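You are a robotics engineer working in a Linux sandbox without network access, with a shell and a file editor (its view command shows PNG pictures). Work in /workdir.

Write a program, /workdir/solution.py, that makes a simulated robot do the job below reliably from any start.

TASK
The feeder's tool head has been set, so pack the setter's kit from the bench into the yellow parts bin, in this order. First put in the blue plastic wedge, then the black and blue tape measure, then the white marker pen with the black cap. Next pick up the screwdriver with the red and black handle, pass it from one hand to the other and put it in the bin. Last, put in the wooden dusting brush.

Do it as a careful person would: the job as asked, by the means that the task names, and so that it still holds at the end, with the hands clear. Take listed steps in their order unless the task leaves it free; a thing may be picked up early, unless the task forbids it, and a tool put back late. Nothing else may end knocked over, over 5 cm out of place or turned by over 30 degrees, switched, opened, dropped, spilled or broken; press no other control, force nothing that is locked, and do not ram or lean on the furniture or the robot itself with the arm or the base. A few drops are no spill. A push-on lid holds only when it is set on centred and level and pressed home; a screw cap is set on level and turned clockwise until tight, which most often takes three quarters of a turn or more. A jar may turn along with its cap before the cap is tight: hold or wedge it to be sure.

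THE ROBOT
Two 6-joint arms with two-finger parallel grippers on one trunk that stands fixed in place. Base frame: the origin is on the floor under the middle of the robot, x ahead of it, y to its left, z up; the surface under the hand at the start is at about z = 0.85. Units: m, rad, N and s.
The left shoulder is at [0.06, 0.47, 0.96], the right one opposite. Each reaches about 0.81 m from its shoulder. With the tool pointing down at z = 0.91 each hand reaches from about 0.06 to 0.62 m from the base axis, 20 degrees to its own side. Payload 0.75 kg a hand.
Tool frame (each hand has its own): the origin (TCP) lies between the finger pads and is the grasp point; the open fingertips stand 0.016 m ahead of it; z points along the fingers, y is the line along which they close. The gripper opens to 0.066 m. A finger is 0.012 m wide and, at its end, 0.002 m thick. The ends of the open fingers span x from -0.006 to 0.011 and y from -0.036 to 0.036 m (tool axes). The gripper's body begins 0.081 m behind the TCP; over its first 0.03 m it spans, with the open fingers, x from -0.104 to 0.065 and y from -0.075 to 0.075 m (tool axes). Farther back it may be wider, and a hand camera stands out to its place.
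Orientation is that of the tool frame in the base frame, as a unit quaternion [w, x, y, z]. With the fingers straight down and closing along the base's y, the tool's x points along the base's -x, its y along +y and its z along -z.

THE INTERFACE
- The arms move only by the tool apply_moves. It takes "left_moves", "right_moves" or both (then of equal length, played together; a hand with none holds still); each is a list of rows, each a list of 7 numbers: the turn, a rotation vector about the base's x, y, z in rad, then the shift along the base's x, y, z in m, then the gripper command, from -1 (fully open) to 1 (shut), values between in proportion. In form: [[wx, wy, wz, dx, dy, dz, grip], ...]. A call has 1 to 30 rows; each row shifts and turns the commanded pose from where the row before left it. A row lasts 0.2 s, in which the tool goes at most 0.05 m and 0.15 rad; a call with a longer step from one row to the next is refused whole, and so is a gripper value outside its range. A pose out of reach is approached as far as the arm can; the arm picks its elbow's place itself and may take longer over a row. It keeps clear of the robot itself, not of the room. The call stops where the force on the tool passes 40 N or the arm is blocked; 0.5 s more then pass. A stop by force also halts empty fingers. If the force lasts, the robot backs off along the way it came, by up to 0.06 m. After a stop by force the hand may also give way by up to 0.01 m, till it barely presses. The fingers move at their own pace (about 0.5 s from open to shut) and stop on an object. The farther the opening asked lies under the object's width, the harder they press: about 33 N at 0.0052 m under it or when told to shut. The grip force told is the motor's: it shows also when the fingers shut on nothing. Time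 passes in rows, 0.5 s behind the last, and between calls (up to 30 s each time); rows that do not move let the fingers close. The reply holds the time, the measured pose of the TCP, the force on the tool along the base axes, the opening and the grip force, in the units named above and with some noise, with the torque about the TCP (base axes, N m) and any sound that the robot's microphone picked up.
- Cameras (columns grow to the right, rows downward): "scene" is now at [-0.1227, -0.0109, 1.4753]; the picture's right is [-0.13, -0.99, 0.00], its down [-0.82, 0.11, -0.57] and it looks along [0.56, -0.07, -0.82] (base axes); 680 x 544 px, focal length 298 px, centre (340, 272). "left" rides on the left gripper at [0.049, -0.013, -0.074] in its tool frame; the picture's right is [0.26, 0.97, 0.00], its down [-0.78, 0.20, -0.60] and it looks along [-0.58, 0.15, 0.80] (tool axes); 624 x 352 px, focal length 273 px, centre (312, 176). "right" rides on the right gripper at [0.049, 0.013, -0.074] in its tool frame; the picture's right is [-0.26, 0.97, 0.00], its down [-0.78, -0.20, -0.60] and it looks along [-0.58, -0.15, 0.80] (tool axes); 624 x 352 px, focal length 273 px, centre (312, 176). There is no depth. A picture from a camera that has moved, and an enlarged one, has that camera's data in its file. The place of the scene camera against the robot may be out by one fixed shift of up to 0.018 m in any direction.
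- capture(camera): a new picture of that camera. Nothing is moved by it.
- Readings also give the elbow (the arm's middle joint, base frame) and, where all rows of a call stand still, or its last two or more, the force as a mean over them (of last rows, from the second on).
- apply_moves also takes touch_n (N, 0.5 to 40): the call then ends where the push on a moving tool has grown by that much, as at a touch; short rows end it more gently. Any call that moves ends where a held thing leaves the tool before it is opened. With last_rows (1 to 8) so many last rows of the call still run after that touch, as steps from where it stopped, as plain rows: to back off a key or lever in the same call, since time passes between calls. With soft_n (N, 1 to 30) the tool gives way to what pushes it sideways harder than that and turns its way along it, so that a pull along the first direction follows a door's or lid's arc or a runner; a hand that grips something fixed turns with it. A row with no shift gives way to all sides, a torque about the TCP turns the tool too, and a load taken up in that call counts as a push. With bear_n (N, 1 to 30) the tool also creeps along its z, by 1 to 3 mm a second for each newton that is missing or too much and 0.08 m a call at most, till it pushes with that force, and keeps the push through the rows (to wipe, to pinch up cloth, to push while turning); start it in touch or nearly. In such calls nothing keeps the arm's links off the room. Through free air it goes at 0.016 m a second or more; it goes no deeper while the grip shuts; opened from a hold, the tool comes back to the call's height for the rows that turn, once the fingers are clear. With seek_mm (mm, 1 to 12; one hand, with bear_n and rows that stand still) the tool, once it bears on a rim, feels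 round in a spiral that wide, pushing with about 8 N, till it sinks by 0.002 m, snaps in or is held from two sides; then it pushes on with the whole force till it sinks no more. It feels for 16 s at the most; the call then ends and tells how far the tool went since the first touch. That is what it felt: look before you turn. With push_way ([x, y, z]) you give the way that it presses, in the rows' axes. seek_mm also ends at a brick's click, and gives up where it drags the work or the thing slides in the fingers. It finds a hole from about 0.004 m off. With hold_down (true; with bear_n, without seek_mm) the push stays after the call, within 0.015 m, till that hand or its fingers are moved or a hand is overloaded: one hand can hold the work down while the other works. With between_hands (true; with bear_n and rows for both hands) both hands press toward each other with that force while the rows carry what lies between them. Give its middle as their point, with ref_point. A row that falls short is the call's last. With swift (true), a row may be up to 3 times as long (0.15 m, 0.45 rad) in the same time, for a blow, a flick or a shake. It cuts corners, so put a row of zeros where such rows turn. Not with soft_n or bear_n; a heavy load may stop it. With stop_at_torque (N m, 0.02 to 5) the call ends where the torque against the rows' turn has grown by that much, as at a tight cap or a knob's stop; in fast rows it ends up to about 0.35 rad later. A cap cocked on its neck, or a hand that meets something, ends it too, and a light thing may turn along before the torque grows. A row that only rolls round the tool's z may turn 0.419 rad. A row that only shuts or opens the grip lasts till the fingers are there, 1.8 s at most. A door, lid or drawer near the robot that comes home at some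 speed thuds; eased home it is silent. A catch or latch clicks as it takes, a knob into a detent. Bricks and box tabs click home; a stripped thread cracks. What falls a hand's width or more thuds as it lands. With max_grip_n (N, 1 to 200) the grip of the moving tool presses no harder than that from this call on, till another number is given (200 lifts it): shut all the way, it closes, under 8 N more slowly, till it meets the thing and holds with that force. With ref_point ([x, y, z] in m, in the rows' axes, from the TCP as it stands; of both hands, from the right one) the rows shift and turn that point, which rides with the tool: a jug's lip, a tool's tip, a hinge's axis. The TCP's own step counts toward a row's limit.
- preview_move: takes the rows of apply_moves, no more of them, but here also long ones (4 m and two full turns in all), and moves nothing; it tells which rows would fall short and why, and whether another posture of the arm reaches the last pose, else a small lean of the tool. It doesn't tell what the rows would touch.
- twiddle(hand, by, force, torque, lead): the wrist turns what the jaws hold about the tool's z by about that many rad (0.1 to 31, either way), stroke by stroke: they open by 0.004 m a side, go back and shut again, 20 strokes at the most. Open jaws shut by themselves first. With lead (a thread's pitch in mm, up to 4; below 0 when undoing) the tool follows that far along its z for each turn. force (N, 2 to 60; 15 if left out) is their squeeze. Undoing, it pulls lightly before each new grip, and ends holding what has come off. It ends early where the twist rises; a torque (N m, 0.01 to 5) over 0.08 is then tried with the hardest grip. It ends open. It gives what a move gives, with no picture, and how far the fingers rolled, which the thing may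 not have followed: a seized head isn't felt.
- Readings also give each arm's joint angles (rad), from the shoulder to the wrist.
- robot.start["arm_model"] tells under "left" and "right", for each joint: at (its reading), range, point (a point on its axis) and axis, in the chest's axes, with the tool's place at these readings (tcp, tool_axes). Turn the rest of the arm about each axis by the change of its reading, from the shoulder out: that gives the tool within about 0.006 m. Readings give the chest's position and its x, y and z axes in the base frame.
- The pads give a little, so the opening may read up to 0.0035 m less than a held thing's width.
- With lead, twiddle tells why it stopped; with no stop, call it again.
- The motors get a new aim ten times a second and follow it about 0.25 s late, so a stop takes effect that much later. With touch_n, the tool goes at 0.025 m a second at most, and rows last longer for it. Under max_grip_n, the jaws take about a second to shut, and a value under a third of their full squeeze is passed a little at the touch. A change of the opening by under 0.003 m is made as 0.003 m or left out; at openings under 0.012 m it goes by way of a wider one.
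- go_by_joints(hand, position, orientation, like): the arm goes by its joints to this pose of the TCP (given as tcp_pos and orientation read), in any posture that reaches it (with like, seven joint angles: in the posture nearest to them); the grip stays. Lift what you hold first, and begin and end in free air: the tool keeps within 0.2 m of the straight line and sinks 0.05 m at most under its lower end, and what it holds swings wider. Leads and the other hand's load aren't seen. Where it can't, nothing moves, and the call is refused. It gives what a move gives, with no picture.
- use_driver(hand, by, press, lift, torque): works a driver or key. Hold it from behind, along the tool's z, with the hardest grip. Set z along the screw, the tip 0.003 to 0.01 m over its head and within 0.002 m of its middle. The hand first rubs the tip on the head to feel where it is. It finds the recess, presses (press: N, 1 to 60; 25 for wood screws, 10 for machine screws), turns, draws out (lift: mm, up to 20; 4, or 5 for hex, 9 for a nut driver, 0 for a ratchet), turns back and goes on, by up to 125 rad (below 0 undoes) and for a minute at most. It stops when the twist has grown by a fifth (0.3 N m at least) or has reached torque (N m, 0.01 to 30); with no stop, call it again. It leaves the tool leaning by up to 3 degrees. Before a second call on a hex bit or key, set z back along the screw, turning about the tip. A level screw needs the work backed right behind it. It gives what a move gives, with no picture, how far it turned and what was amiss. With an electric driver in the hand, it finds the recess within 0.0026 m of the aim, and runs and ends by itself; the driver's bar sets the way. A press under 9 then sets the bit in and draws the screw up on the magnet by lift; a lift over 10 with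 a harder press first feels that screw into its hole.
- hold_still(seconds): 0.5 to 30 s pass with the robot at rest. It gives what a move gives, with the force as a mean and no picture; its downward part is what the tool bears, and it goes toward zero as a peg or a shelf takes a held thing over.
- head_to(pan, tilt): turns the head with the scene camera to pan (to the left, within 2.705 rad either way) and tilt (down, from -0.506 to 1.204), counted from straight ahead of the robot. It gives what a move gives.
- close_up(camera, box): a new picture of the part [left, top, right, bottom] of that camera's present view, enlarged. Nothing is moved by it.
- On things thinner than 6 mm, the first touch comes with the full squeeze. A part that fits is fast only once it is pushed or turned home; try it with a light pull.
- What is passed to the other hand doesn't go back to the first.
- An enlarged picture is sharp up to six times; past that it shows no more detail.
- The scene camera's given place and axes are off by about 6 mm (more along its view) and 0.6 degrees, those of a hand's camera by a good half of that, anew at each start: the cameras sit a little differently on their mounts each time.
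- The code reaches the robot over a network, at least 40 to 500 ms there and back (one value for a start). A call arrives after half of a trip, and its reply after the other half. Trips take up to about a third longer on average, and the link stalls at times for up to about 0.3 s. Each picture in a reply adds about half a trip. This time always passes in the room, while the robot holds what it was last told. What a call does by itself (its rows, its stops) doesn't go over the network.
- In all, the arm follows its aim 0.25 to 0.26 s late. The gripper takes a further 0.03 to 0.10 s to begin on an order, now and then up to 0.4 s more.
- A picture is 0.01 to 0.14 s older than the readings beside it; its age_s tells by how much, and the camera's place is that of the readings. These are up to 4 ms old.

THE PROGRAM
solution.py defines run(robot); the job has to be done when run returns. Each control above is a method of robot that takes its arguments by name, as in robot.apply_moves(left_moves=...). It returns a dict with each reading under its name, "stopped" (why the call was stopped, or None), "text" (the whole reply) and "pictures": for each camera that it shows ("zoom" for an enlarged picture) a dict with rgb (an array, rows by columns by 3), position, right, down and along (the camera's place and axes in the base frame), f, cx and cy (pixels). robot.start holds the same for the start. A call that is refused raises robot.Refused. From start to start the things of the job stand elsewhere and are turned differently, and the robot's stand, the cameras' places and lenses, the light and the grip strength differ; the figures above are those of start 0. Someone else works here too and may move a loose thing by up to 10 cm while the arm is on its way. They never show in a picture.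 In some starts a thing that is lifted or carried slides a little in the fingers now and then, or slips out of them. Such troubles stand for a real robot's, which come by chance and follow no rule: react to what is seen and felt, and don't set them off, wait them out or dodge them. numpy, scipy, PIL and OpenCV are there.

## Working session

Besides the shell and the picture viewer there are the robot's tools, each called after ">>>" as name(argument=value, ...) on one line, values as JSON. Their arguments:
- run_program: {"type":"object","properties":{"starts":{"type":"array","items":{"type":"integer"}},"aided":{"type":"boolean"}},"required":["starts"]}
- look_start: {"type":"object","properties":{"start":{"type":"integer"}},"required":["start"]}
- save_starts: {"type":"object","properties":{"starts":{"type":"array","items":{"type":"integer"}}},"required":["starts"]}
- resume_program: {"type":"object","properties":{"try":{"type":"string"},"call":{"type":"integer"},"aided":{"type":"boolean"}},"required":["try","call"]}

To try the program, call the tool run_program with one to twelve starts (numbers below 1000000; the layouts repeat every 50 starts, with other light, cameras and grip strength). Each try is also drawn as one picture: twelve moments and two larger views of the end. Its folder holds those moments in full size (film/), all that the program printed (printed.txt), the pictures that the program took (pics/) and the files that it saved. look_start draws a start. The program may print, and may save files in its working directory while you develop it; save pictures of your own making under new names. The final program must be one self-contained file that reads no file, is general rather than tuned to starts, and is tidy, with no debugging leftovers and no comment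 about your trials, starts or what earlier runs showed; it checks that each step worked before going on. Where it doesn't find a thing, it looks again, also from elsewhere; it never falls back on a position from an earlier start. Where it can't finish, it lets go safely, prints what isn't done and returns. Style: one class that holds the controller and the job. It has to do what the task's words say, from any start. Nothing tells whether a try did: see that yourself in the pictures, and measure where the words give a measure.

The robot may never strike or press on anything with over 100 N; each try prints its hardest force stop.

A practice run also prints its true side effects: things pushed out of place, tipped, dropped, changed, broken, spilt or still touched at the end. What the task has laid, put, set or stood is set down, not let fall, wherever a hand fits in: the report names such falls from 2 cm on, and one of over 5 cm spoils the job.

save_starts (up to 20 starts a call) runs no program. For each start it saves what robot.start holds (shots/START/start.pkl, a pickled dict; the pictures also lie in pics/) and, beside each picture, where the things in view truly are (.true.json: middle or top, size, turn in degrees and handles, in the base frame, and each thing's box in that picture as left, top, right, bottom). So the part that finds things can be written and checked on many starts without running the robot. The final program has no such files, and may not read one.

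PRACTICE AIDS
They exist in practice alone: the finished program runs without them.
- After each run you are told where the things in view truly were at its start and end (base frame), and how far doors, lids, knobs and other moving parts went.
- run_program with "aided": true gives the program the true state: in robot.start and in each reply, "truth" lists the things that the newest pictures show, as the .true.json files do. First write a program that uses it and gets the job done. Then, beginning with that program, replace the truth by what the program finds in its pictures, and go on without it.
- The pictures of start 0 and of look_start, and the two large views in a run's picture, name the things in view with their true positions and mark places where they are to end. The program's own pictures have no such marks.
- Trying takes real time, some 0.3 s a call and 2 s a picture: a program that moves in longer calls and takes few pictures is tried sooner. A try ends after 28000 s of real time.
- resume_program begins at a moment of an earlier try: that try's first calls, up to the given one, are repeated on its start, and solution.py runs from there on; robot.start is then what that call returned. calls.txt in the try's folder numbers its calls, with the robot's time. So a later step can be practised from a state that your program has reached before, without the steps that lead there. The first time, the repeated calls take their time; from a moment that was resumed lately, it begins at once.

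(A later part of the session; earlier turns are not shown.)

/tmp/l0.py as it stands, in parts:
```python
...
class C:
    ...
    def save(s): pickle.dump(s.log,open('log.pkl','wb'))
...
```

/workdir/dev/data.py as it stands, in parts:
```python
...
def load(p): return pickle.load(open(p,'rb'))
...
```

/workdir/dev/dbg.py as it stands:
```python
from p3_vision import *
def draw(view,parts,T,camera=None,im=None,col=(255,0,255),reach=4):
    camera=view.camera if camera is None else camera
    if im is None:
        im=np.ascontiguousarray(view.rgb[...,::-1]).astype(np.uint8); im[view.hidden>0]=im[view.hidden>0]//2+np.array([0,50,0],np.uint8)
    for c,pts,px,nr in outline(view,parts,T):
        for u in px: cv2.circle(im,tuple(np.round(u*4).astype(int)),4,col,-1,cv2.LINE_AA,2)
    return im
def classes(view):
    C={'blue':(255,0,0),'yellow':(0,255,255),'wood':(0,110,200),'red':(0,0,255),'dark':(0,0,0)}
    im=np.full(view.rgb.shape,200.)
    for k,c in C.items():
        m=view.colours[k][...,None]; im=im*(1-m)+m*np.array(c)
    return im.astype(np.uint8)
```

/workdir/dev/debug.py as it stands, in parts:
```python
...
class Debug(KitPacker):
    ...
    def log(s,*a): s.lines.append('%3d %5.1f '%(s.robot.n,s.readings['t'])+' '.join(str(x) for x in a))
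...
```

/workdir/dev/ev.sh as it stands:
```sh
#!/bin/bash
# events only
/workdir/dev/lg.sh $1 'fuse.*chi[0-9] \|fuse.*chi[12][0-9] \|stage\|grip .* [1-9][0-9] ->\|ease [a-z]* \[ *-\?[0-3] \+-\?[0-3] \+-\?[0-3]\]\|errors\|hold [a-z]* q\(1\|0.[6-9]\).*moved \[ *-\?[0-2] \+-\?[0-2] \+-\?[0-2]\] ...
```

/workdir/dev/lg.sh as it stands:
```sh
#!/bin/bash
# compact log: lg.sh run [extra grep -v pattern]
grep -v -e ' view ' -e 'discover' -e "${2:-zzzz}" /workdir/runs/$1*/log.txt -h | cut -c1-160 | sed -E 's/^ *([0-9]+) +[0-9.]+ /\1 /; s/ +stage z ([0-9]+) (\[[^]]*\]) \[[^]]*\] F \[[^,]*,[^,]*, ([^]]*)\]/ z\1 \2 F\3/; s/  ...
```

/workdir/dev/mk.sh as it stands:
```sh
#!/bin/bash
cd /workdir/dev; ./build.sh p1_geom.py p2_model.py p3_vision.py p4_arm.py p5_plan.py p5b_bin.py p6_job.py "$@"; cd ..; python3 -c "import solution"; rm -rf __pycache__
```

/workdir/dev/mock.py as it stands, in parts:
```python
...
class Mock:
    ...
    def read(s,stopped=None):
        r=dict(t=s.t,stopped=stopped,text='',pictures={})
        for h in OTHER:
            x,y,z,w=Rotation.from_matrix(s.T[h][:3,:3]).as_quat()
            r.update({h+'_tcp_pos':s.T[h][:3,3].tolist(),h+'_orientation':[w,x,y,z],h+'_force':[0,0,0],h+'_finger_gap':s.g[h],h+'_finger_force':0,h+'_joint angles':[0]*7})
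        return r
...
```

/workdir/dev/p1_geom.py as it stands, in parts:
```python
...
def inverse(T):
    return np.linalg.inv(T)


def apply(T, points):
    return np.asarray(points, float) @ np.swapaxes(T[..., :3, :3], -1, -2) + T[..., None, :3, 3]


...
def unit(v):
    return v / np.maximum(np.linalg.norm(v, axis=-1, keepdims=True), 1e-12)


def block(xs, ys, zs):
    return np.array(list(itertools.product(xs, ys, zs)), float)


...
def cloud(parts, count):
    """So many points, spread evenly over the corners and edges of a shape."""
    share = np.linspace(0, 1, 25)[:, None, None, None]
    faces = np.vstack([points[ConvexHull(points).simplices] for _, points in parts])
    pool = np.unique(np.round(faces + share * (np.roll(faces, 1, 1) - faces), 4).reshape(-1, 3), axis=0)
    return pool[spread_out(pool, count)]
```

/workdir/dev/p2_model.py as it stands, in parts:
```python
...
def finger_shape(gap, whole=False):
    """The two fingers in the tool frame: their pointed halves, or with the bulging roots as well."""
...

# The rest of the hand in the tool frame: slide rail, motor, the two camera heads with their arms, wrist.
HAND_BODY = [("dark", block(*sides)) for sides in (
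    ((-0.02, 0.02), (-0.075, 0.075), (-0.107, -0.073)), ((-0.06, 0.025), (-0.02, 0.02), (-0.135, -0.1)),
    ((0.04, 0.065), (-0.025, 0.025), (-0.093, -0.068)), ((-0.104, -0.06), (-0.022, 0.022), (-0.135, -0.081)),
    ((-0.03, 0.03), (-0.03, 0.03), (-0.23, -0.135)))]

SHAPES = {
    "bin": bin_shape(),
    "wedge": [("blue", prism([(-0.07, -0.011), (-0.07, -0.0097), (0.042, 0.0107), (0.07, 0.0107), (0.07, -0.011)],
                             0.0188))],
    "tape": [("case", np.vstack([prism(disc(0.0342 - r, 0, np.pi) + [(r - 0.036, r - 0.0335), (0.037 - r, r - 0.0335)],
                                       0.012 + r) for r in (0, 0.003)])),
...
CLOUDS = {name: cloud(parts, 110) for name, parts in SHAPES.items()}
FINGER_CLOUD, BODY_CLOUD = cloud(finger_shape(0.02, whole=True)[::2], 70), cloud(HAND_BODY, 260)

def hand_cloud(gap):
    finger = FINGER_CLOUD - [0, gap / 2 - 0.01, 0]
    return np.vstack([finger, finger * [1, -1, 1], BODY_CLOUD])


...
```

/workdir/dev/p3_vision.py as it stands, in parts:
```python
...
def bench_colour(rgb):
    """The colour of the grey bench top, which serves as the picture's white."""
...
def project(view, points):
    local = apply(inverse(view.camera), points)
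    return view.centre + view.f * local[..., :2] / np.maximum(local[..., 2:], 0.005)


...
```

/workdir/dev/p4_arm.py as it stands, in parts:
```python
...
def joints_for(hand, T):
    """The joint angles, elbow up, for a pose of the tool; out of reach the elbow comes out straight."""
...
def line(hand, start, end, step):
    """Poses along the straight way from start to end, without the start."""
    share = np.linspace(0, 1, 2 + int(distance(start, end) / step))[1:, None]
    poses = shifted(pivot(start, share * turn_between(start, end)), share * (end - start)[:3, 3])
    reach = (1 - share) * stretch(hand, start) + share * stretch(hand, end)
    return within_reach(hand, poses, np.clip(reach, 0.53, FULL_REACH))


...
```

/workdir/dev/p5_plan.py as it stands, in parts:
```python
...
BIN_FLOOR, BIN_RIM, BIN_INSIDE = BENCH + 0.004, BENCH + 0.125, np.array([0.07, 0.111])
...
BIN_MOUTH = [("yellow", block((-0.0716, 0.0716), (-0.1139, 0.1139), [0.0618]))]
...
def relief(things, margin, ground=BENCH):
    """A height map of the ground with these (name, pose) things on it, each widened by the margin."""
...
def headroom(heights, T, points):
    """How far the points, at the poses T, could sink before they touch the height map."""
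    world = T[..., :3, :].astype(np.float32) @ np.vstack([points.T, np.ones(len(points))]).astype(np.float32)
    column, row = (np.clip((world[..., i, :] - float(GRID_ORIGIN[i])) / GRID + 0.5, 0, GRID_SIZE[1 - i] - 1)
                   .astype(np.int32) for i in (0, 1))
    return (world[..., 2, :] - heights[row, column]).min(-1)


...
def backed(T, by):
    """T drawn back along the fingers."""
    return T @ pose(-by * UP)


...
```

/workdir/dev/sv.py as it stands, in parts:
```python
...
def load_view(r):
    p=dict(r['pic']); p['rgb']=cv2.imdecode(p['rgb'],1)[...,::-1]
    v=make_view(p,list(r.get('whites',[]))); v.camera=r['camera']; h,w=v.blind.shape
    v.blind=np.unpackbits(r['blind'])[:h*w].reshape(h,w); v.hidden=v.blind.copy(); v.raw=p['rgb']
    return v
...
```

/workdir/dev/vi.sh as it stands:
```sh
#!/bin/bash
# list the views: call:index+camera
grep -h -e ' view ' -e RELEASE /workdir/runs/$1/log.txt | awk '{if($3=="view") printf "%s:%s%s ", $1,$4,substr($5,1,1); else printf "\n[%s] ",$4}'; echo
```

```bash
cd /workdir/dev; ./ev.sh 018_start12 'hold marker.*moved \[ *-\?[0-2] \+-\?[0-2] \+-\?[0-2]\]\|INSPECT\|discover.*False' 130 | head -90
```

```text
6 SURVEY wedge brush screwdriver marker tape
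8 PICK wedge
8 PLAN grasp left wedge c44 True [50] [3.3 11.7] [8 26] [90. -16.5 0.3]
33 stop: stopped in row 1 (left hand): the force on the tool passed its limit at 40 N (the readings
37 PLAN place left c28 fall 24 [1 20] [-87.3 -12.2 -3.6] z 904 tilt 10.8
41 PLAN place left c29 fall 24 [0 19] [-84.9 -12.7 -3.5] z 904 tilt 11.3
46 ease left [3 7 193] [-6.1 -3.5 -0.9] F [-20.0, 22.1, -17.1]
50 text: left hand out of reach, approached as far as the arm can: row 1 (row 1: the arm is stretched; short by 0.007 m and 0.0 ra
52 PLAN place left c203 fall 87 [-43 54] [-87.4 -51.6 28.2] z 990 tilt 55.0
53 PLAN SETDOWN left right [0.294 -0.092 0.877]
61 RELEASE wedge lowest -2 middle 12 balance 11
64 stop: stopped in row 2 (left hand): the force on the tool passed its limit at 40 N (the readings
65 PICK wedge
65 PLAN grasp right wedge c177 True [20] [0. -0.] [] []
65 PLAN grasp left wedge c222 True [28] [22.5 -0. ] [] []
75 fuse bin q0.79 sh0.74 chi21072 REJECT err [-5 -3] -0.4
78 fuse bin q0.96 sh1.00 chi16428 REJECT err [-41 11] -4.0
92 PLAN place right c64 fall 41 [-6 27] [-1. -29.1 -0.3] z 915 tilt 29.0
93 PLAN SETDOWN right left [0.29 -0.09 0.869]
103 RELEASE wedge lowest -3 middle 6 balance 6
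106 PICK wedge
106 PLAN grasp right wedge c39 True [49] [-15.2 0.2] [-2 38] [-44.9 -14.5 -0.9]
106 PLAN grasp left wedge c32 True [36] [13.6 0. ] [8 31] [-90.3 -15.7 -0. ]
127 PLAN place left c31 fall 27 [6 33] [-89.1 -16. -0.6] z 902 tilt 2.2
130 PLAN place left c31 fall 27 [5 33] [-88.2 -15.9 -0.7] z 902 tilt 2.3
147 RELEASE wedge lowest -6 middle 25 balance 31
159 PICK tape
159 PLAN grasp right tape c38 True [-2] [9. -0.] [-25 -72] [-179. -0.1 32.2]
159 PLAN grasp left tape c65 True [1] [31.1 21. ] [29 -66] [150. 0.1 23.6]
167 PICK tape
167 PLAN grasp right tape c39 True [1] [12.5 -0. ] [-23 -72] [178.5 -2.7 32.7]
167 PLAN grasp left tape c66 True [0] [32.4 21.1] [29 -67] [148.2 0.1 22.2]
185 PLAN place right c40 fall 20 [-21 -69] [-181.2 -1.7 30.6] z 906 tilt 32.1
189 PLAN place right c39 fall 19 [-22 -69] [-181.2 -1.7 30.1] z 906 tilt 31.7
207 ease right [2 1 5] [0.7 -0.9 0.7] F [13.3, 20.9, 18.2]
210 RELEASE tape lowest 8 middle 26 balance 26
222 PICK marker
222 PLAN grasp left marker c14 True [27] [7.3 0. ] [-2 52] [-37.9 -12.2 8.6]
239 PLAN place left c12 fall 12 [-3 53] [-35.7 -12.5 8.4] z 891 tilt 9.7
242 PLAN place left c12 fall 12 [0 51] [-38.2 -12.5 8. ] z 891 tilt 11.6
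258 RELEASE marker lowest 12 middle 16 balance 16
269 PICK screwdriver
269 PLAN grasp right screwdriver c20 True [-15] [0. -0.] [] []
287 stop: stopped in row 3 (right hand): the held thing left the tool; the commanded pose is now the
288 LOST right
289 SURVEY screwdriver
292 PICK screwdriver
292 PLAN grasp right screwdriver c20 True [-15] [0.1 -0. ] [] []
311 PLAN pass c10 [0.36 -0.148 0.926] [-123.6 6.5 -65.2 131.5] giver at -15 taker at -53
312 stop: stopped in row 5 (right hand): the held thing left the tool; the commanded pose is now the
312 text: heard: thud
313 TRAVEL right False [81 -46 102]
314 SURVEY screwdriver
317 PICK screwdriver
317 PLAN grasp right screwdriver c20 True [-15] [-0. 0.] [] []
336 PLAN pass c13 [0.383 -0.174 0.965] [-167.8 -1.8 -68.9 129.5] giver at -14 taker at -52
346 ease left [9 26 38] [-2.8 -2.6 0.8] F [-11.3, 18.4, 10.2]
346 offer q0.78 [-2 -2 2] [-0.2 0.8 0.5]
349 PLAN pass c19 [0.362 -0.155 0.921] [49.5 0.1 66. 228.5] giver at -14 taker at -52
352 fuse bin q0.98 sh1.00 chi1216 REJECT err [6 34] -9.9
353 PLAN pass c19 [0.363 -0.193 0.925] [40.5 -3.8 66.3 227. ] giver at -14 taker at -52
371 offer q0.92 [-2 -3 -6] [-0.4 0.4 0.6]
375 PLAN place left c15 fall 15 [8 -4] [-71.7 16.7 0.1] z 907 tilt 10.8
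378 PLAN place left c15 fall 14 [11 -3] [-78.9 16.5 -0.1] z 907 tilt 9.1
396 RELEASE screwdriver lowest 14 middle 20 balance 27
408 PICK brush
408 PLAN grasp left brush c32 True [3] [6.9 0.1] [29 27] [98.8 -0.5 -12.6]
424 ease left [-2 1 -4] [0.3 0. 0.1] F [20.6, -0.8, -4.2]
428 PLAN place left c40 fall 35 [27 29] [-85.2 -6.3 13.4] z 922 tilt 13.4
431 PLAN place left c40 fall 35 [28 31] [-88.4 -6.2 14. ] z 923 tilt 14.1
450 RELEASE brush lowest 24 middle 34 balance 34
```

```bash
cd /workdir/dev; awk '($1>=29 && $1<=52) || ($1>=278 && $1<=288) || ($1>=304&&$1<=313) || ($1>=336&&$1<=352)' ../runs/018_start12/log.txt | grep -v -e 'fuse.*chi[0-9] ' | cut -c1-135 | grep -v 'stage.*lag -\?[0-9] '; ./vi.sh 018_start12 | cut -c1-330 | sed -n '1,3p;6p'
```

```text
 32  67.0 ease left [1 1 3] [-0.2 -0.7  0.2] F [3.0, 1.7, 26.1]
 33  67.0    stop: stopped in row 1 (left hand): the force on the tool passed its limit at 40 N (the readings
 35  71.2 grip left 0 -> 39.5 32.4
 37  72.7 view 9 left
 37  72.7 hold wedge q0.67 moved [-2  0  0] [-0.3 -1.3 -1. ] gap 39.5 ERR [ 6 -3  0] yaw 1 slope -2/1
 37  72.7 PLAN place left c28 fall 24 [ 1 20] [-87.3 -12.2  -3.6] z 904 tilt 10.8
 40  81.9 view 10 left
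 40  81.9 hold wedge q0.72 moved [0 0 0] [-0.  -0.1 -0.1] gap 39.5 ERR [-5  4 -2] yaw 0 slope 16/27
 41  81.9 view 11 scene
 41  81.9 PLAN place left c29 fall 24 [ 0 19] [-84.9 -12.7  -3.5] z 904 tilt 11.3
 46  89.3 ease left [  3   7 193] [-6.1 -3.5 -0.9] F [-20.0, 22.1, -17.1]
 48  90.4 view 12 left
 48  90.4 hold wedge q0.72 moved [0 0 0] [0.  0.  0.1] gap 39.5 ERR [-5  5 -2] yaw -0 slope 15/27
 49  90.4 view 13 scene
 50  90.4    text: left hand out of reach, approached as far as the arm can: row 1 (row 1: the arm is stretched; short by 0.007 m and 0
 52  93.8 view 14 left
 52  93.8 hold wedge q0.72 moved [0 0 0] [-0.   0.1  0. ] gap 39.5 ERR [-5  5 -2] yaw 0 slope 15/26
 52  93.8 PLAN place left c203 fall 87 [-43  54] [-87.4 -51.6  28.2] z 990 tilt 55.0
 52  93.8 PLAN hold left wedge c189 fall 82 at 56
 52  93.8 PLAN hold right wedge c167 fall 74 at 56
282 486.9       stage z 878 [2 1 1] [-0.3  0.2  0.1] F [8.0, 3.9, -1.8] lag -16 d 462
284 489.0       stage z 871 [2 1 4] [-0.1 -0.1  0.2] F [8.1, 3.7, 0.4] lag -13 d 459
284 489.0 ease right [1 0 2] [-0.1 -0.1  0.2] F [8.1, 3.7, 0.4]
286 492.1 grip right 0 -> 26.3 33.3
287 492.1    stop: stopped in row 3 (right hand): the held thing left the tool; the commanded pose is now the
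288 495.1 LOST right
306 522.3 ease right [ 0 -1  0] [-0.1  0.  -0.1] F [-12.5, -7.8, 1.0]
308 525.6 grip right 0 -> 26.3 32.3
310 527.0 view 71 right
310 527.0 hold screwdriver q0.89 moved [0 0 0] [-0.   0.3 -0. ] gap 26.3 ERR [4 2 2] yaw -1 slope -3/1
311 529.0 PLAN hold left screwdriver c17 fall 15 at -53
311 529.0 PLAN pass c10 [ 0.36  -0.148  0.926] [-123.6    6.5  -65.2  131.5] giver at -15 taker at -53
312 529.0    stop: stopped in row 5 (right hand): the held thing left the tool; the commanded pose is now the
312 529.0    text: heard: thud
313 534.3 TRAVEL right False [ 81 -46 102]
336 568.2 PLAN hold left screwdriver c17 fall 15 at -52
336 568.2 PLAN pass c13 [ 0.383 -0.174  0.965] [-167.8   -1.8  -68.9  129.5] giver at -14 taker at -52
339 574.7 view 78 scene
340 574.7 view 79 right
340 574.7 hold screwdriver q0.75 moved [0 0 0] [ 0.  -0.1 -0.1] gap 26.0 ERR [1 2 3] yaw -4 slope 2/49
344 584.8 view 80 left
346 587.6       stage z 991 [ 6  3 20] [-2.1 -1.4  0.7] F [-11.3, 18.4, 10.2] lag 10 d 553
346 587.6 ease left [ 9 26 38] [-2.8 -2.6  0.8] F [-11.3, 18.4, 10.2]
346 587.6 offer q0.78 [-2 -2  2] [-0.2  0.8  0.5]
349 597.4 PLAN hold left screwdriver c17 fall 15 at -52
349 597.4 PLAN pass c19 [ 0.362 -0.155  0.921] [ 49.5   0.1  66.  228.5] giver at -14 taker at -52
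352 607.2 view 81 scene
352 607.2   fuse bin q0.98 sh1.00 chi1216 REJECT err [ 6 34] -9.9
6:0s 7:1s 8:2s 11:3l 14:4l 16:5l 19:6s 20:7l 22:8l 37:9l 40:10l 41:11s 48:12l 49:13s 52:14l 53:15s 55:16l 
[wedge] 69:17r 72:18r 75:19r 78:20s 79:21r 81:22r 92:23r 93:24s 95:25r 
[wedge] 110:26s 111:27l 113:28l 127:29l 129:30l 130:31s 146:32l 147:33s 
[marker] 264:60l 267:61l 269:62s 272:63s 273:64r 275:65r 291:66s 292:67s 295:68s 296:69r 298:70r 310:71r 316:72s 317:73s 320:74s 321:75r 323:76r 335:77r 339:78s 340:79r 344:80l 352:81s 353:82r 355:83s 356:84r 360:85l 375:86l 377:87l 378:88s 395:89l 396:90s 
```

```bash
cd /workdir/dev; awk '($1>=26 && $1<=32) || ($1>=42&&$1<=46)' ../runs/018_start12/log.txt | grep stage| cut -c1-135; sed -n '44,48p;311,316p' ../runs/018_start12/calls.txt | cut -c1-260;  python3 sv.py 018_start12 11,13,71,78,80,81 3 520 g
```

```text
 26  60.8       stage z 885 [1 1 1] [-0.1 -0.2 -0. ] F [3.7, -1.9, 6.9] lag 0 d 377
 27  61.9       stage z 880 [1 0 0] [-0.1 -0.2  0. ] F [3.4, -0.4, 7.1] lag 0 d 376
 28  62.9       stage z 875 [1 0 1] [-0.1 -0.2  0.1] F [2.8, -1.9, 8.0] lag 0 d 374
 29  64.0       stage z 871 [1 0 3] [-0.1 -0.3  0.1] F [3.7, -1.0, 15.5] lag 2 d 373
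 30  65.0       stage z 869 [1 1 4] [-0.1 -0.4  0.1] F [6.5, -2.6, 19.6] lag 4 d 372
 31  66.0       stage z 868 [2 1 5] [-0.1 -0.4  0.1] F [3.8, 1.6, 23.6] lag 5 d 372
 32  67.0       stage z 866 [3 1 7] [-0.2 -0.7  0.2] F [3.0, 1.7, 26.1] lag 7 d 371
 46  89.3       stage z 1067 [ 3  8 30] [-1.3 -0.1 -0.2] F [-20.0, 22.1, -17.1] lag 5 d 576
44 87.0 s apply_moves
45 88.1 s apply_moves
46 89.3 s apply_moves
47 90.4 s apply_moves
48 90.7 s capture
311 529.0 s apply_moves
312 533.2 s apply_moves
313 534.3 s go_by_joints
314 536.4 s apply_moves
315 539.4 s apply_moves
316 539.8 s close_up
```

View /workdir/tmp/a.png

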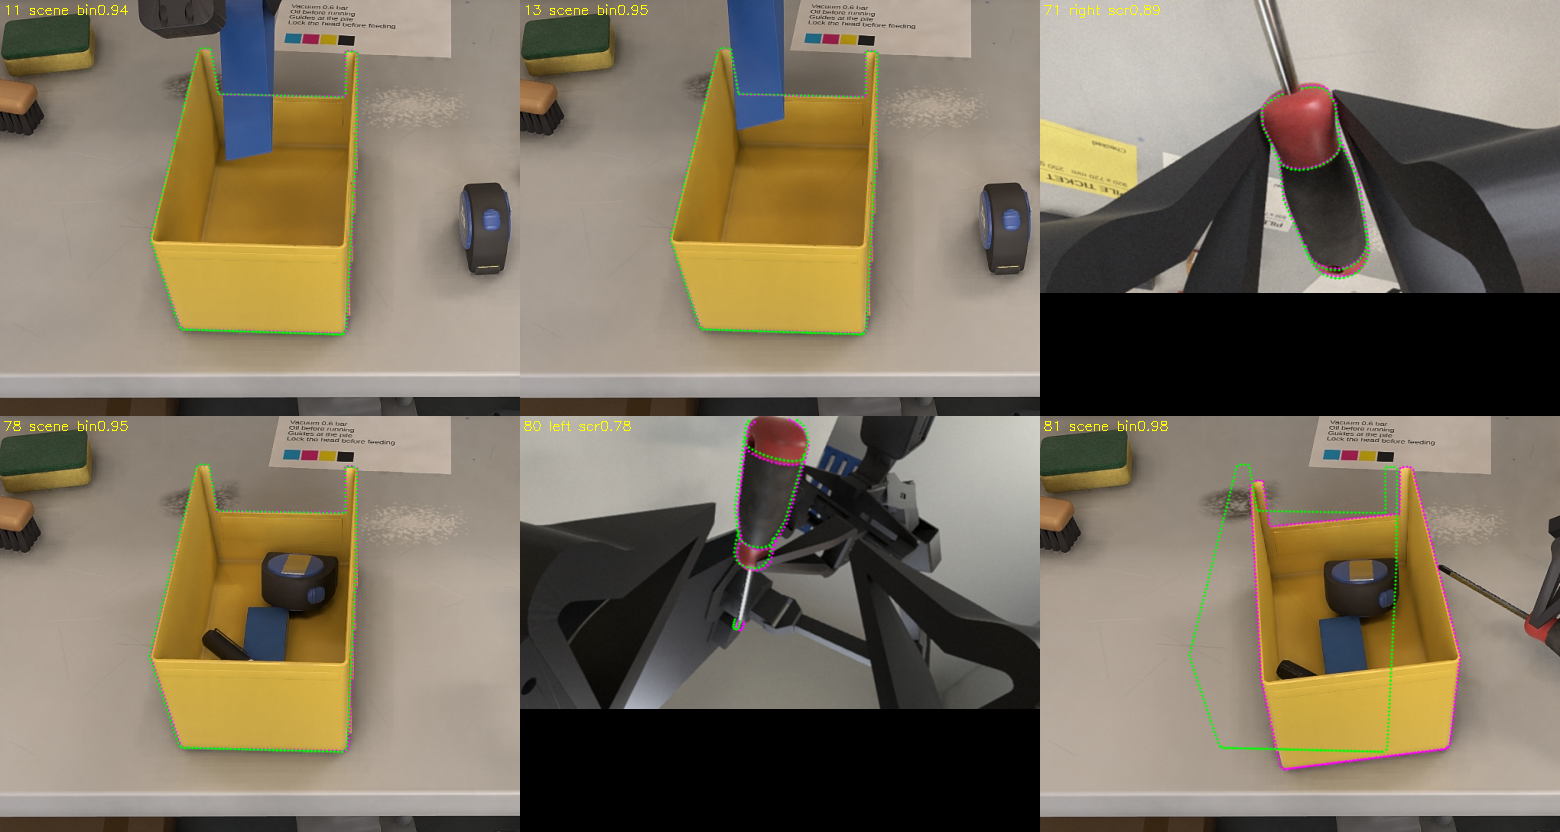

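```bash
cd /workdir/dev; cat > /tmp/q.py <<'EOF'
import sys; sys.path.insert(0,'/workdir/dev')
from sv import *
from p5_plan import *
np.set_printoptions(precision=3,suppress=True)
V=pickle.load(open('/workdir/runs/018_start12/log.pkl','rb')); r=V[80]; T=r['tools']['left']; B=V[78]['poses']['bin']
H=relief([('bin',B)],0.0); print('tool',T[:3,3],'z',T[:3,2],'x',T[:3,0],'bin',B[:3,3],np.degrees(joints_for('left',T)).round())
for b in(-.05,0,.07): print(b,headroom(H,backed(T,b),hand_cloud(.066)))
print('wrist',T[:3,3]-.2*T[:3,2])
EOF
python3 /tmp/q.py; awk '($1>=139 && $1<=147) || ($1>=165&&$1<=200)' ../runs/018_start5/log.txt | grep -v -e 'fuse.*chi[0-9] ' -e view | cut -c1-125|head -32; ./vi.sh 018_start5 | sed -n 3p | cut -c1-300; grep -h -m1 -A3 'row 3' ../runs/018_start5/*.txt | cut -c1-400|head -5
```

```text
tool [ 0.389 -0.121  1.008] z [ 0.087 -0.885 -0.458] x [ 0.991  0.125 -0.055] bin [0.412 0.074 0.912] [-53.  36.  67. -59.  33. 157.]
-0.05 0.06092894
0 0.015590787
0.07 0.031082392
wrist [0.372 0.056 1.1  ]
139 237.4       stage z 992 [ 0 -1 -6] [-0.5  0.7 -0.1] F [-22.4, -19.2, -7.6] lag -16 d 577
140 238.2       stage z 977 [-1 -1 -2] [-0.2 -0.   0.2] F [-7.1, -5.6, -0.7] lag -12 d 578
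141 239.1       stage z 962 [-1 -2 -6] [-0.7  0.4  0. ] F [-18.1, -15.3, -4.6] lag -17 d 580
142 239.9       stage z 947 [-1  0 -6] [-0.4  0.7 -0.1] F [-25.1, -21.1, -5.6] lag -17 d 583
143 240.9       stage z 932 [0 0 1] [-0.1 -0.1  0.1] F [-24.6, -20.5, -1.6] lag -9 d 586
144 241.7       stage z 927 [0 1 5] [ 0.5 -0.1  0.2] F [-4.8, -3.6, 6.3] lag -5 d 587
145 242.6       stage z 922 [0 1 9] [ 0.3 -0.2  0.1] F [-24.4, -20.8, 1.7] lag -2 d 588
146 243.4       stage z 918 [ 1  1 11] [ 0.8 -0.8  0.1] F [18.6, 14.8, 19.2] lag 10 d 589
146 243.4 ease right [ 1  1 11] [ 0.8 -0.8  0.1] F [18.6, 14.8, 19.2]
165 262.0    stop: stopped in row 6 (right hand): the force on the tool passed its limit at 40 N (the reading
168 267.0 hold tape q0.72 moved [0 0 0] [ 0. -0.  0.] gap 31.6 ERR [ 3 -1 -6] yaw -3 slope 36/46
169 267.0   fuse bin q0.87 sh0.99 chi40 REJECT err [1 6] 3.0
169 267.0 PLAN place right c51 fall 27 [ 10 -58] [ -4.8 -17.6 -10.7] z 916 tilt 38.2
174 272.7       stage z 1063 [  0   0 -13] [-0.9  1.   0.1] F [-12.6, -10.9, -4.6] lag -15 d 572
175 273.6       stage z 1048 [ 1  1 -7] [-0.6  0.6  0.1] F [-23.1, -19.5, -9.0] lag -18 d 572
176 274.4       stage z 1033 [  0   1 -13] [-0.9  1.3  0.1] F [-8.3, -6.6, -1.5] lag -13 d 572
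177 275.3       stage z 1019 [-1  0 -1] [-0.3  0.7  0.1] F [-1.5, -1.0, -6.9] lag -37 d 573
178 276.4       stage z 1004 [ 1  1 -7] [-0.4  0.6  0.1] F [-4.9, -2.7, 1.7] lag -15 d 574
179 277.3       stage z 990 [  0  -1 -12] [-1.   1.   0.1] F [-17.3, -14.9, -5.1] lag -17 d 575
180 278.1       stage z 975 [ 0 -1 -8] [-0.5  0.5  0.1] F [-22.2, -19.6, -6.4] lag -18 d 576
181 279.0       stage z 960 [ 0 -1 -8] [-0.5  0.5  0.1] F [-22.1, -19.9, -5.7] lag -19 d 578
182 279.8       stage z 946 [-1 -1 -7] [-0.6  0.5  0.1] F [-25.6, -20.6, -5.5] lag -18 d 579
183 280.7       stage z 931 [-1  0  0] [-0.1  0.3  0.1] F [-25.3, -20.5, -2.4] lag -10 d 582
184 281.5       stage z 926 [0 0 5] [ 0.3 -0.2  0. ] F [-18.5, -14.3, 3.6] lag -6 d 583
185 282.4       stage z 921 [0 0 9] [ 0.5 -0.6  0.1] F [-19.9, -16.2, 3.5] lag -1 d 583
186 283.4       stage z 916 [ 1  1 13] [ 0.7 -0.6  0.1] F [-20.6, -17.6, 5.3] lag 3 d 584
187 284.2       stage z 913 [ 2  1 14] [ 0.7 -1.  -0.2] F [16.6, 12.6, 19.8] lag 13 d 583
187 284.2 ease right [ 2  1 11] [ 0.7 -1.  -0.2] F [16.6, 12.6, 19.8]
189 285.3 hold tape q0.84 moved [0 0 0] [-0.  0. -0.] gap 31.6 ERR [ 3 -2 -5] yaw -1 slope 19/27
190 285.3 RELEASE tape lowest 14 middle 41 balance 41
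191 287.4 grip right 42 -> 41.6 0.0
[wedge] 94:20l 97:21l 99:22s 102:23r 105:24r 108:25r 111:26s 112:27r 114:28r 126:29r 129:30r 130:31s 148:32r 149:33s 152:34r 168:35r 169:36s 189:37r 190:38s 
150 244.5    stop: stopped in row 3 (right hand): the force on the tool passed its limit at 40 N (the reading
152 247.0 view 34 right
152 247.0 hold tape q0.84 moved [0 0 0] [-0.  0.  0.] gap 31.6 ERR [ 3 -2 -5] yaw -1 slope 20/28
152 247.0 PLAN place right c63 fall 32 [ 12 -17] [ -3.  -20.   -9.4] z 921 tilt 40.2
```

```bash
cd /workdir/dev; cat > /tmp/q.py <<'EOF'
import re,glob,numpy as np
rows=[]
for f in glob.glob('/workdir/runs/01[678]*/log.txt'):
    cur=[]
    for l in open(f):
        if 'stage z' in l:
            n=[float(x) for x in re.findall(r'-?\d+\.?\d*',l)]; cur.append(n[2:]) # z, ex,ey,ez, r3, F3, lag, d
        elif ' ease ' in l:
            for c in cur:
                if c[0]>cur[-1][0]+22 and abs(c[3])<25: rows.append(c+[hash(f)%1000])
            cur=[]
R=np.array(rows); F=np.linalg.norm(R[:,7:10],axis=1); d=R[:,11]
for lo,hi in((300,450),(450,520),(520,550),(550,565),(565,574),(574,580),(580,590)):
    m=(d>=lo)&(d<hi); print(lo,m.sum(),'F',np.percentile(F[m],[50,90,100]).round(),'ez',np.percentile(R[m,3],[0,10,50,90,99,100]).round(),'lag',np.percentile(R[m,10],[0,10,50,90,100]).round())
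EOF
python3 /tmp/q.py; grep -c 'passed its limit' ../runs/01[5678]*/log.txt | grep -v ':0'; cat > /tmp/q.py <<'EOF'
import sys; sys.path.insert(0,'/workdir/dev')
from sv import *
from p5_plan import *
np.set_printoptions(precision=3,suppress=True)
V=pickle.load(open('/workdir/runs/018_start5/log.pkl','rb'))
for i in (32,37):
  r=V[i]; T=r['tools']['right']; B=V[i+1]['poses']['bin']
  for m in(0,.004,.008):
    H=relief([('bin',B)],m); C=relief([('wedge',B@r['packed']['wedge'])],m,BIN_FLOOR)
    print(i,m,'hand-bin %.3f tape-wedge %.3f'%(headroom(H,T,hand_cloud(.032)),headroom(C,T@r['after'],CLOUDS['tape'])))
EOF
python3 /tmp/q.py; python3 sv.py 018_start5 32,33,38 3 560 n
```

```text
300 78 F [7. 8. 8.] ez [-2. -1.  0.  2.  3.  3.] lag [-3. -1.  0.  2.  3.]
450 54 F [ 6.  8. 19.] ez [-14.  -3.  -1.   0.   1.   1.] lag [-14.  -4.  -1.   0.   1.]
520 82 F [ 7. 21. 29.] ez [-7. -5. -2.  0.  2.  3.] lag [-28. -18.  -3.  -1.   1.]
550 137 F [ 9. 28. 31.] ez [-7. -6. -3.  0.  2.  3.] lag [-29. -11.  -5.  -2.  -1.]
565 616 F [10. 29. 33.] ez [-13.  -7.  -3.   0.   3.   5.] lag [-42. -13.  -8.  -3.   0.]
574 132 F [29. 32. 34.] ez [-12.  -7.  -2.  -1.   2.   4.] lag [-19. -16. -11.  -8.  -3.]
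580 36 F [28. 33. 35.] ez [-13.  -8.  -2.   1.   9.  11.] lag [-28. -18. -12.  -8.  -3.]
../runs/018_start12/log.txt:2
../runs/018_start5/log.txt:8
32 0 hand-bin 0.021 tape-wedge 0.022
32 0.004 hand-bin 0.019 tape-wedge 0.022
32 0.008 hand-bin -0.002 tape-wedge 0.022
37 0 hand-bin 0.025 tape-wedge 0.014
37 0.004 hand-bin 0.013 tape-wedge 0.014
37 0.008 hand-bin 0.008 tape-wedge 0.014
```

View /workdir/tmp/a.png

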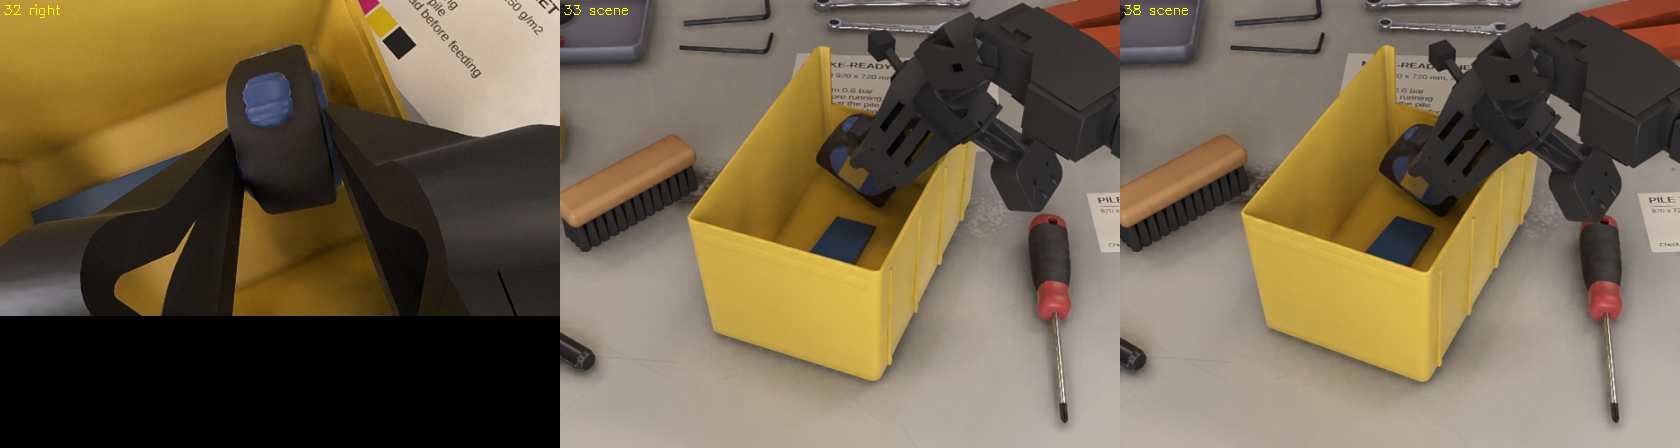

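```bash
cd /workdir/dev; cat > ov.py <<'EOF'
"""ov.py run idx hand : hand model over a scene view"""
import sys
from sv import *
from p5_plan import *
V=pickle.load(open(glob.glob('/workdir/runs/%s*/log.pkl'%sys.argv[1])[0],'rb')); ims=[]
for i in map(int,sys.argv[2].split(',')):
    r=V[i]; v=load_view(r); h=sys.argv[3]; T=r['tools'][h]; k=2
    im=cv2.resize(np.clip(255*(v.raw[...,::-1]/255.)**.6,0,255).astype(np.uint8),None,fx=k,fy=k,interpolation=cv2.INTER_CUBIC)
    for parts,P,col in((HAND_BODY[:4],T,(255,0,255)),(finger_shape(r['gap'][h],True),T,(0,255,0)),(BIN_MOUTH,r['poses']['bin'],(0,0,255))):
        for c,p in parts: cv2.polylines(im,[cv2.convexHull(((project(v,apply(P,p))+.25)*8*k).astype(np.int32))],True,col,1,cv2.LINE_AA,3)
    c=(project(v,backed(T,.06)[None,:3,3])[0]*k).astype(int); im=np.pad(im,((400,400),(400,400),(0,0))); ims.append(im[c[1]+100:c[1]+700,c[0]+80:c[0]+780])
cv2.imwrite('/workdir/tmp/a.png',np.hstack(ims))
EOF
python3 ov.py 018_start5 33,38 right
```

```text
(no output)
```

View /workdir/tmp/a.png

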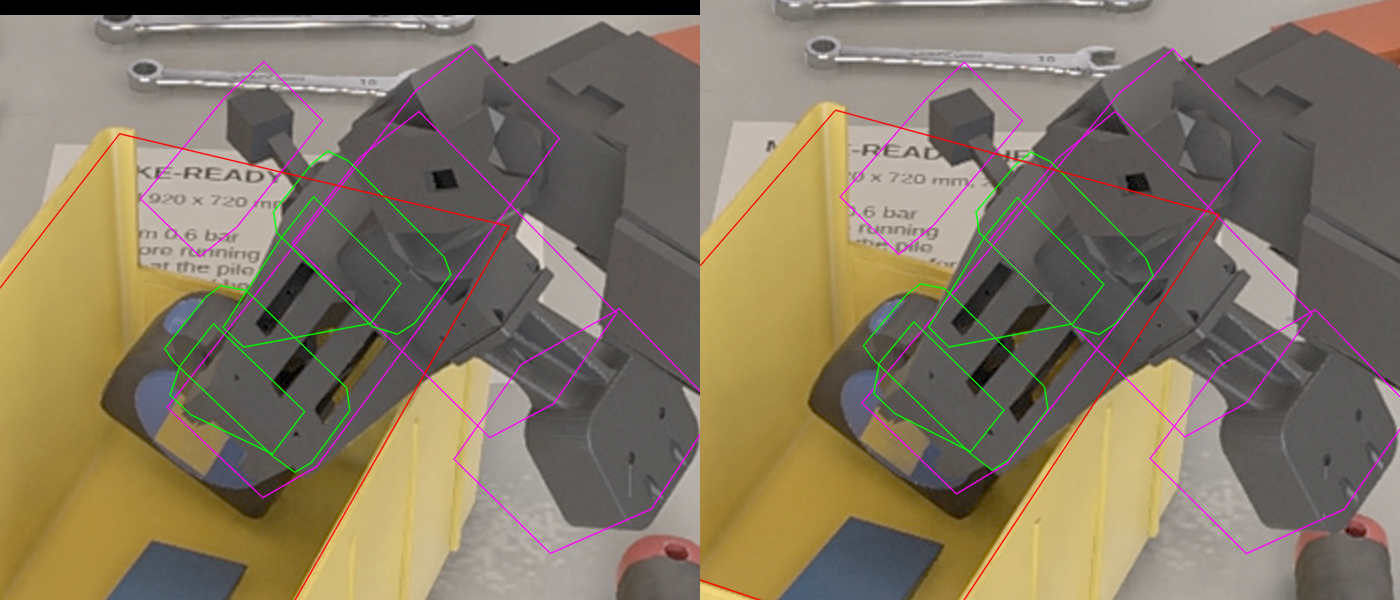

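```bash
cd /workdir/dev; cat > carve.py <<'EOF'
from sv import *
from p5_plan import *
xs,ys,zs=np.arange(-.125,.085,.0025),np.arange(-.09,.09,.0025),np.arange(-.2,-.04,.0025)
G=np.stack(np.meshgrid(xs,ys,zs,indexing='ij'),-1).reshape(-1,3).astype(np.float32)
bins={}; n=0
for f in glob.glob('/workdir/runs/01[78]*/log.pkl'):
    for r in pickle.load(open(f,'rb'))[8:]:
        if r['source']!='scene': continue
        for h,T in r['tools'].items():
            if h not in r['held'] or T[2,3]>1.03: continue
            p=dict(r['pic']); rgb=cv2.imdecode(p['rgb'],1).astype(np.float32); w=bench_colour(rgb)
            bright=(rgb.max(2)>.72*w.max()).astype(np.uint8)
            v=Record(camera=r['camera'],f=p['f'],centre=np.array([p['cx'],p['cy']])-.5)
            u=project(v,apply(T,G*[1,1 if h=='right' else -1,1])).round().astype(int); ok=(u>=0).all(1)&(u<[680,544]).all(1)
            d=(inverse(T)@r['camera'])[:3,3]*[1,1 if h=='right' else -1,1]; key=tuple(np.round(unit(d)*2.2).astype(int))
            b=bins.setdefault(key,[np.zeros(len(G)),np.zeros(len(G)),0]); b[0][ok]+=bright[u[ok,1],u[ok,0]]; b[1][ok]+=1; b[2]+=1; n+=1
print(n,{tuple(map(int,k)):b[2] for k,b in bins.items()})
free=np.sum([(b[0]/np.maximum(b[1],1)>.45)&(b[1]>=2) for b in bins.values()],0)>=1
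O=(~free).reshape(len(xs),len(ys),len(zs)); np.save('/workdir/tmp/hand.npy',O)
ims=[]
for z in np.arange(-.06,-.145,-.01):
    k=np.abs(zs-z).argmin(); im=cv2.resize((255-150*O[:,:,k].T).astype(np.uint8),None,fx=4,fy=4,interpolation=0); im=cv2.cvtColor(im,8)
    for c,p in HAND_BODY:
        if p[:,2].min()<=z<=p[:,2].max(): cv2.polylines(im,[cv2.convexHull(((p[:,:2]-[xs[0],ys[0]])/.0025*4+2).astype(np.int32))],True,(255,0,255),1)
    for x in np.arange(-.12,.081,.02): cv2.line(im,(int((x-xs[0])*1600+2),0),(int((x-xs[0])*1600+2),6),(0,0,255),1)
    cv2.putText(im,'z%d'%round(z*1000),(3,24),0,.5,(0,0,255),1); ims.append(np.pad(im,((0,2),(0,2),(0,0))))
cv2.imwrite('/workdir/tmp/a.png',np.vstack([np.hstack(ims[k:k+3]) for k in (0,3,6)]))
EOF
python3 carve.py
```

```text
109 {(1, 0, -2): 9, (0, -2, -1): 3, (-2, 1, -1): 1, (-1, 0, -2): 9, (-1, 1, -2): 8, (-1, -2, 1): 3, (1, 1, -2): 10, (0, 2, 0): 1, (0, -1, -2): 12, (1, 2, -2): 1, (1, 2, 1): 1, (-2, -1, -1): 1, (-1, -1, -2): 6, (1, -1, -1): 2, (1, 1, -1): 4, (-1, -2, -1): 1, (0, 1, -2): 8, (1, 2, 0): 2, (1, 2, -1): 1, (0, 2, -2): 3, (2, 0, -1): 2, (0, 2, -1): 3, (-1, 2, -1): 3, (-1, -2, 0): 1, (1, -2, -1): 2, (0, -2, 1): 1, (0, 0, -2): 3, (2, 1, -1): 1, (0, -2, -2): 1, (1, -1, -2): 3, (-2, 0, -1): 1, (-2, 0, -2): 1, (0, 2, 1): 1}
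```

View /workdir/tmp/a.png

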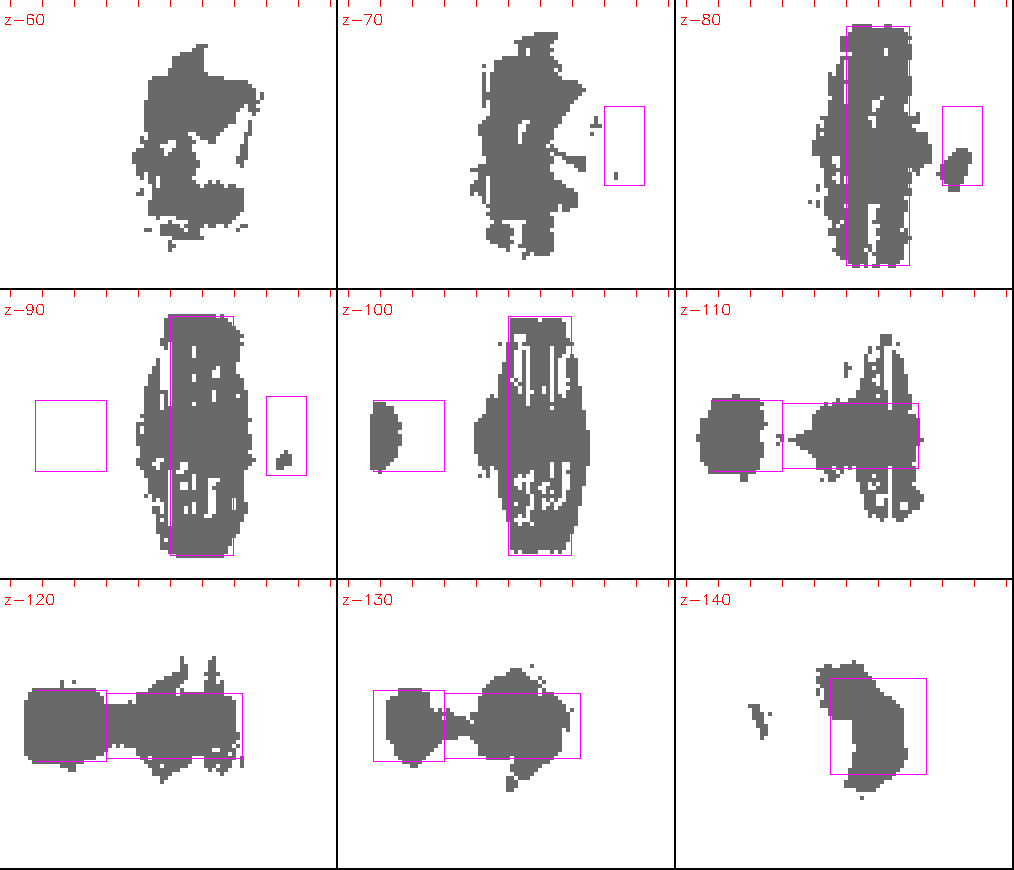

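```bash
cd /workdir/dev; python3 - <<'EOF'
s=open('p2_model.py').read()
a=s.index('# The rest of the hand'); b=s.index('SHAPES = {')
s=s[:a]+'''# The rest of the hand in the tool frame: slide rail, motor, the two camera heads, wrist.
HAND_BODY = [("dark", np.vstack([block(*sides) for sides in blocks])) for blocks in (
    [((-0.021, 0.021), (-0.075, 0.075), (-0.107, -0.077)), ((-0.036, 0.029), (-0.03, 0.03), (-0.107, -0.079))],
    [((-0.06, 0.025), (-0.022, 0.022), (-0.135, -0.1))],
    [((0.04, 0.065), (-0.025, 0.025), (-0.093, -0.068))],
    [((-0.104, -0.085), (-0.022, 0.022), [-0.092]), ((-0.111, -0.06), (-0.022, 0.022), (-0.135, -0.107))],
    [((-0.035, 0.03), (-0.035, 0.035), (-0.23, -0.135))])]

'''+s[b:]
s=s.replace("cloud(HAND_BODY, 260)","cloud(HAND_BODY, 300)")
open('p2_model.py','w').write(s)
EOF
cat > t_clear.py <<'EOF'
import sys,re
from sv import *
from p5_plan import *
def dense(parts): return cloud(parts,900)
body=[cloud([p],500) for p in HAND_BODY[:4]]
for d in sorted(glob.glob('/workdir/runs/%s*/log.txt'%sys.argv[1])):
    V=pickle.load(open(d[:-3]+'pkl','rb')); L=open(d).read().splitlines(); out=''
    for k,l in enumerate(L):
        if ' ease ' in l:
            nxt=[x.split() for x in L[k+1:k+8] if ' view ' in x]
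            if len(nxt)<2 or nxt[1][4]!='scene' or nxt[0][4]=='scene': continue
            r=V[int(nxt[0][3])]; h=r['source']
            if h not in r['held']: continue
            T=r['tools'][h]; B=V[int(nxt[1][3])]['poses']['bin']; name=r['held'][h][0]
            if np.abs((inverse(B)@T)[:2,3]).max()>.12: continue
            ez=int(re.findall(r'-?\d+',l.split('ease')[1])[2]); rim=apply(B,cloud(SHAPES['bin'],2500)) if 0 else None
            H=relief([('bin',B)],0); fing=cloud(finger_shape(r['gap'][h],True),600)
            hs=[headroom(H,T,p) for p in [fing]+body]; C=np.maximum(H,relief([(n,B@P) for n,P in r['packed'].items()],0))
            th=headroom(C,T@r.get('after',r['held'][h][1]),CLOUDS[name])
            out+='%s e%d %s%d t%d | '%(name[:3],ez,'frmcC'[np.argmin(hs)],1000*min(hs),1000*th)
    print(d.split('/')[-2][4:],out)
EOF
python3 t_clear.py 018
```

```text
start10 wed e0 r4 t-3 | tap e2 m23 t0 | mar e0 f6 t1 | scr e1 r5 t4 | bru e2 r19 t0 | 
start11 wed e-1 r0 t0 | tap e1 c7 t1 | mar e-2 f17 t-2 | scr e-1 r0 t0 | bru e2 r-3 t1 | 
start12 wed e193 f171 t202 | wed e1 r4 t-6 | tap e5 r-21 t7 | mar e0 r9 t2 | scr e1 r5 t3 | bru e-2 r15 t2 | 
start14 wed e0 C14 t2 | tap e1 c2 t1 | mar e1 r-12 t-9 | scr e-1 r-1 t0 | bru e1 r5 t5 | 
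start15 wed e0 r3 t0 | tap e0 c1 t0 | mar e1 f10 t0 | scr e0 c0 t5 | bru e0 r23 t2 | 
start5 wed e5 r8 t11 | tap e11 r-2 t21 | tap e11 r-9 t14 | mar e-1 f10 t0 | scr e1 r0 t2 | bru e-1 c0 t-2 | 
start7 wed e1 r5 t1 | tap e18 r3 t23 | tap e108 c87 t1 | tap e1 r5 t1 | mar e-1 r4 t0 | scr e0 r4 t0 | bru e0 r8 t-9 | 
start8 wed e2 r11 t1 | tap e7 r6 t6 | mar e0 r-3 t0 | scr e1 r5 t0 | bru e4 r12 t8 | 
```

```bash
cd /workdir/dev; awk '/PICK tape/{p=1} /INSPECT tape/{p=0} p' ../runs/018_start7/log.txt | grep -v -e 'fuse.*chi[0-9] ' -e view -e 'stage.*\[ *-\?[0-9]* \+-\?[0-9]* \+\(-[0-9]*\|[0-3]\)\] \[' | cut -c1-135 | tail -n +8| head -32
```

```text
 82 147.4   discover tape True
 82 147.4 PICK tape
 82 147.4 PLAN grasp right tape c58 True [-2] [5.9 0.9] [13 52] [-186.3   30.    -7.8]
 88 159.2   discover tape True
 89 161.7 grip right 62 -> 62.1 0.1
 96 167.1 ease right [ 0 -1  1] [-0.  -0.2 -0. ] F [0.9, 1.6, 5.4]
 98 169.6 grip right 0 -> 31.7 33.1
100 170.8 hold tape q0.61 moved [ 1 -1 -2] [ 0.1 -0.5 -0. ] gap 31.7 ERR [-4  0 -2] yaw 1 slope 0/0
100 170.8 PLAN place right c57 fall 31 [14 51] [171.9  28.7  -7.8] z 919 tilt 35.9
102 176.2 hold tape q0.47 moved [0 0 0] [0. 0. 0.] gap 31.7 ERR [ 2 -1 -3] yaw 2 slope -46/46
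103 176.2 PLAN place right c56 fall 30 [15 51] [171.8  28.6  -8. ] z 918 tilt 35.8
115 186.6       stage z 933 [1 0 4] [0.  0.1 0.2] F [-19.6, -21.3, -0.5] lag -5 d 585
116 187.4       stage z 928 [1 0 8] [ 0.7 -0.1 -0.3] F [11.5, 11.9, 14.8] lag 8 d 586
116 187.4 ease right [ 1 -1 18] [ 1.6 -0.6 -0.7] F [11.5, 11.9, 14.8]
118 188.3 hold tape q0.50 moved [ 1  0 -1] [-0.1 -3.   0. ] gap 31.7 ERR [ 3 -1 -4] yaw 2 slope -27/30
121 190.5 hold tape q0.54 moved [0 0 0] [-0.1  1.   0.1] gap 31.7 ERR [ 3 -1 -4] yaw 2 slope -43/44
121 190.5 PLAN place right c94 fall 44 [-19  27] [-185.8   11.    16.4] z 932 tilt 25.3
121 190.5 PLAN hold left tape c45 fall 30 at 1
121 190.5 PLAN hold right tape c71 fall 33 at 1
122 190.5 PLAN SETDOWN right left [ 0.34  -0.095  0.902]
125 203.6 hold tape q0.72 moved [ 1  1 -1] [-0.  -0.8  0. ] gap 31.7 ERR [ 2 -2 -6] yaw 1 slope 1/2
132 209.2       stage z 901 [ 1 -1  4] [ 0.2 -0.4 -0.1] F [-5.8, -8.7, 8.7] lag -1 d 505
133 210.0       stage z 899 [ 2 -1  6] [ 0.6 -0.5 -0. ] F [0.0, -0.9, 11.2] lag 5 d 504
134 210.8       stage z 898 [2 0 8] [ 0.6 -0.5 -0. ] F [4.4, 3.5, 16.2] lag 7 d 503
134 210.8 ease right [1 0 3] [ 0.6 -0.5 -0. ] F [4.4, 3.5, 16.2]
134 210.8 RELEASE tape lowest 0 middle 17 balance 17
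135 212.2 grip right 52 -> 51.5 0.1
137 214.3 PICK tape
137 214.3 PLAN grasp right tape c72 True [0] [-15.  -0.] [13 13] [-175.9   49.7    8.2]
137 214.3 PLAN grasp left tape c51 True [1] [21.1  0. ] [-28  25] [-17.4 -14.6 -10. ]
144 228.3   discover tape True
145 230.8 grip left 62 -> 62.1 0.1
```

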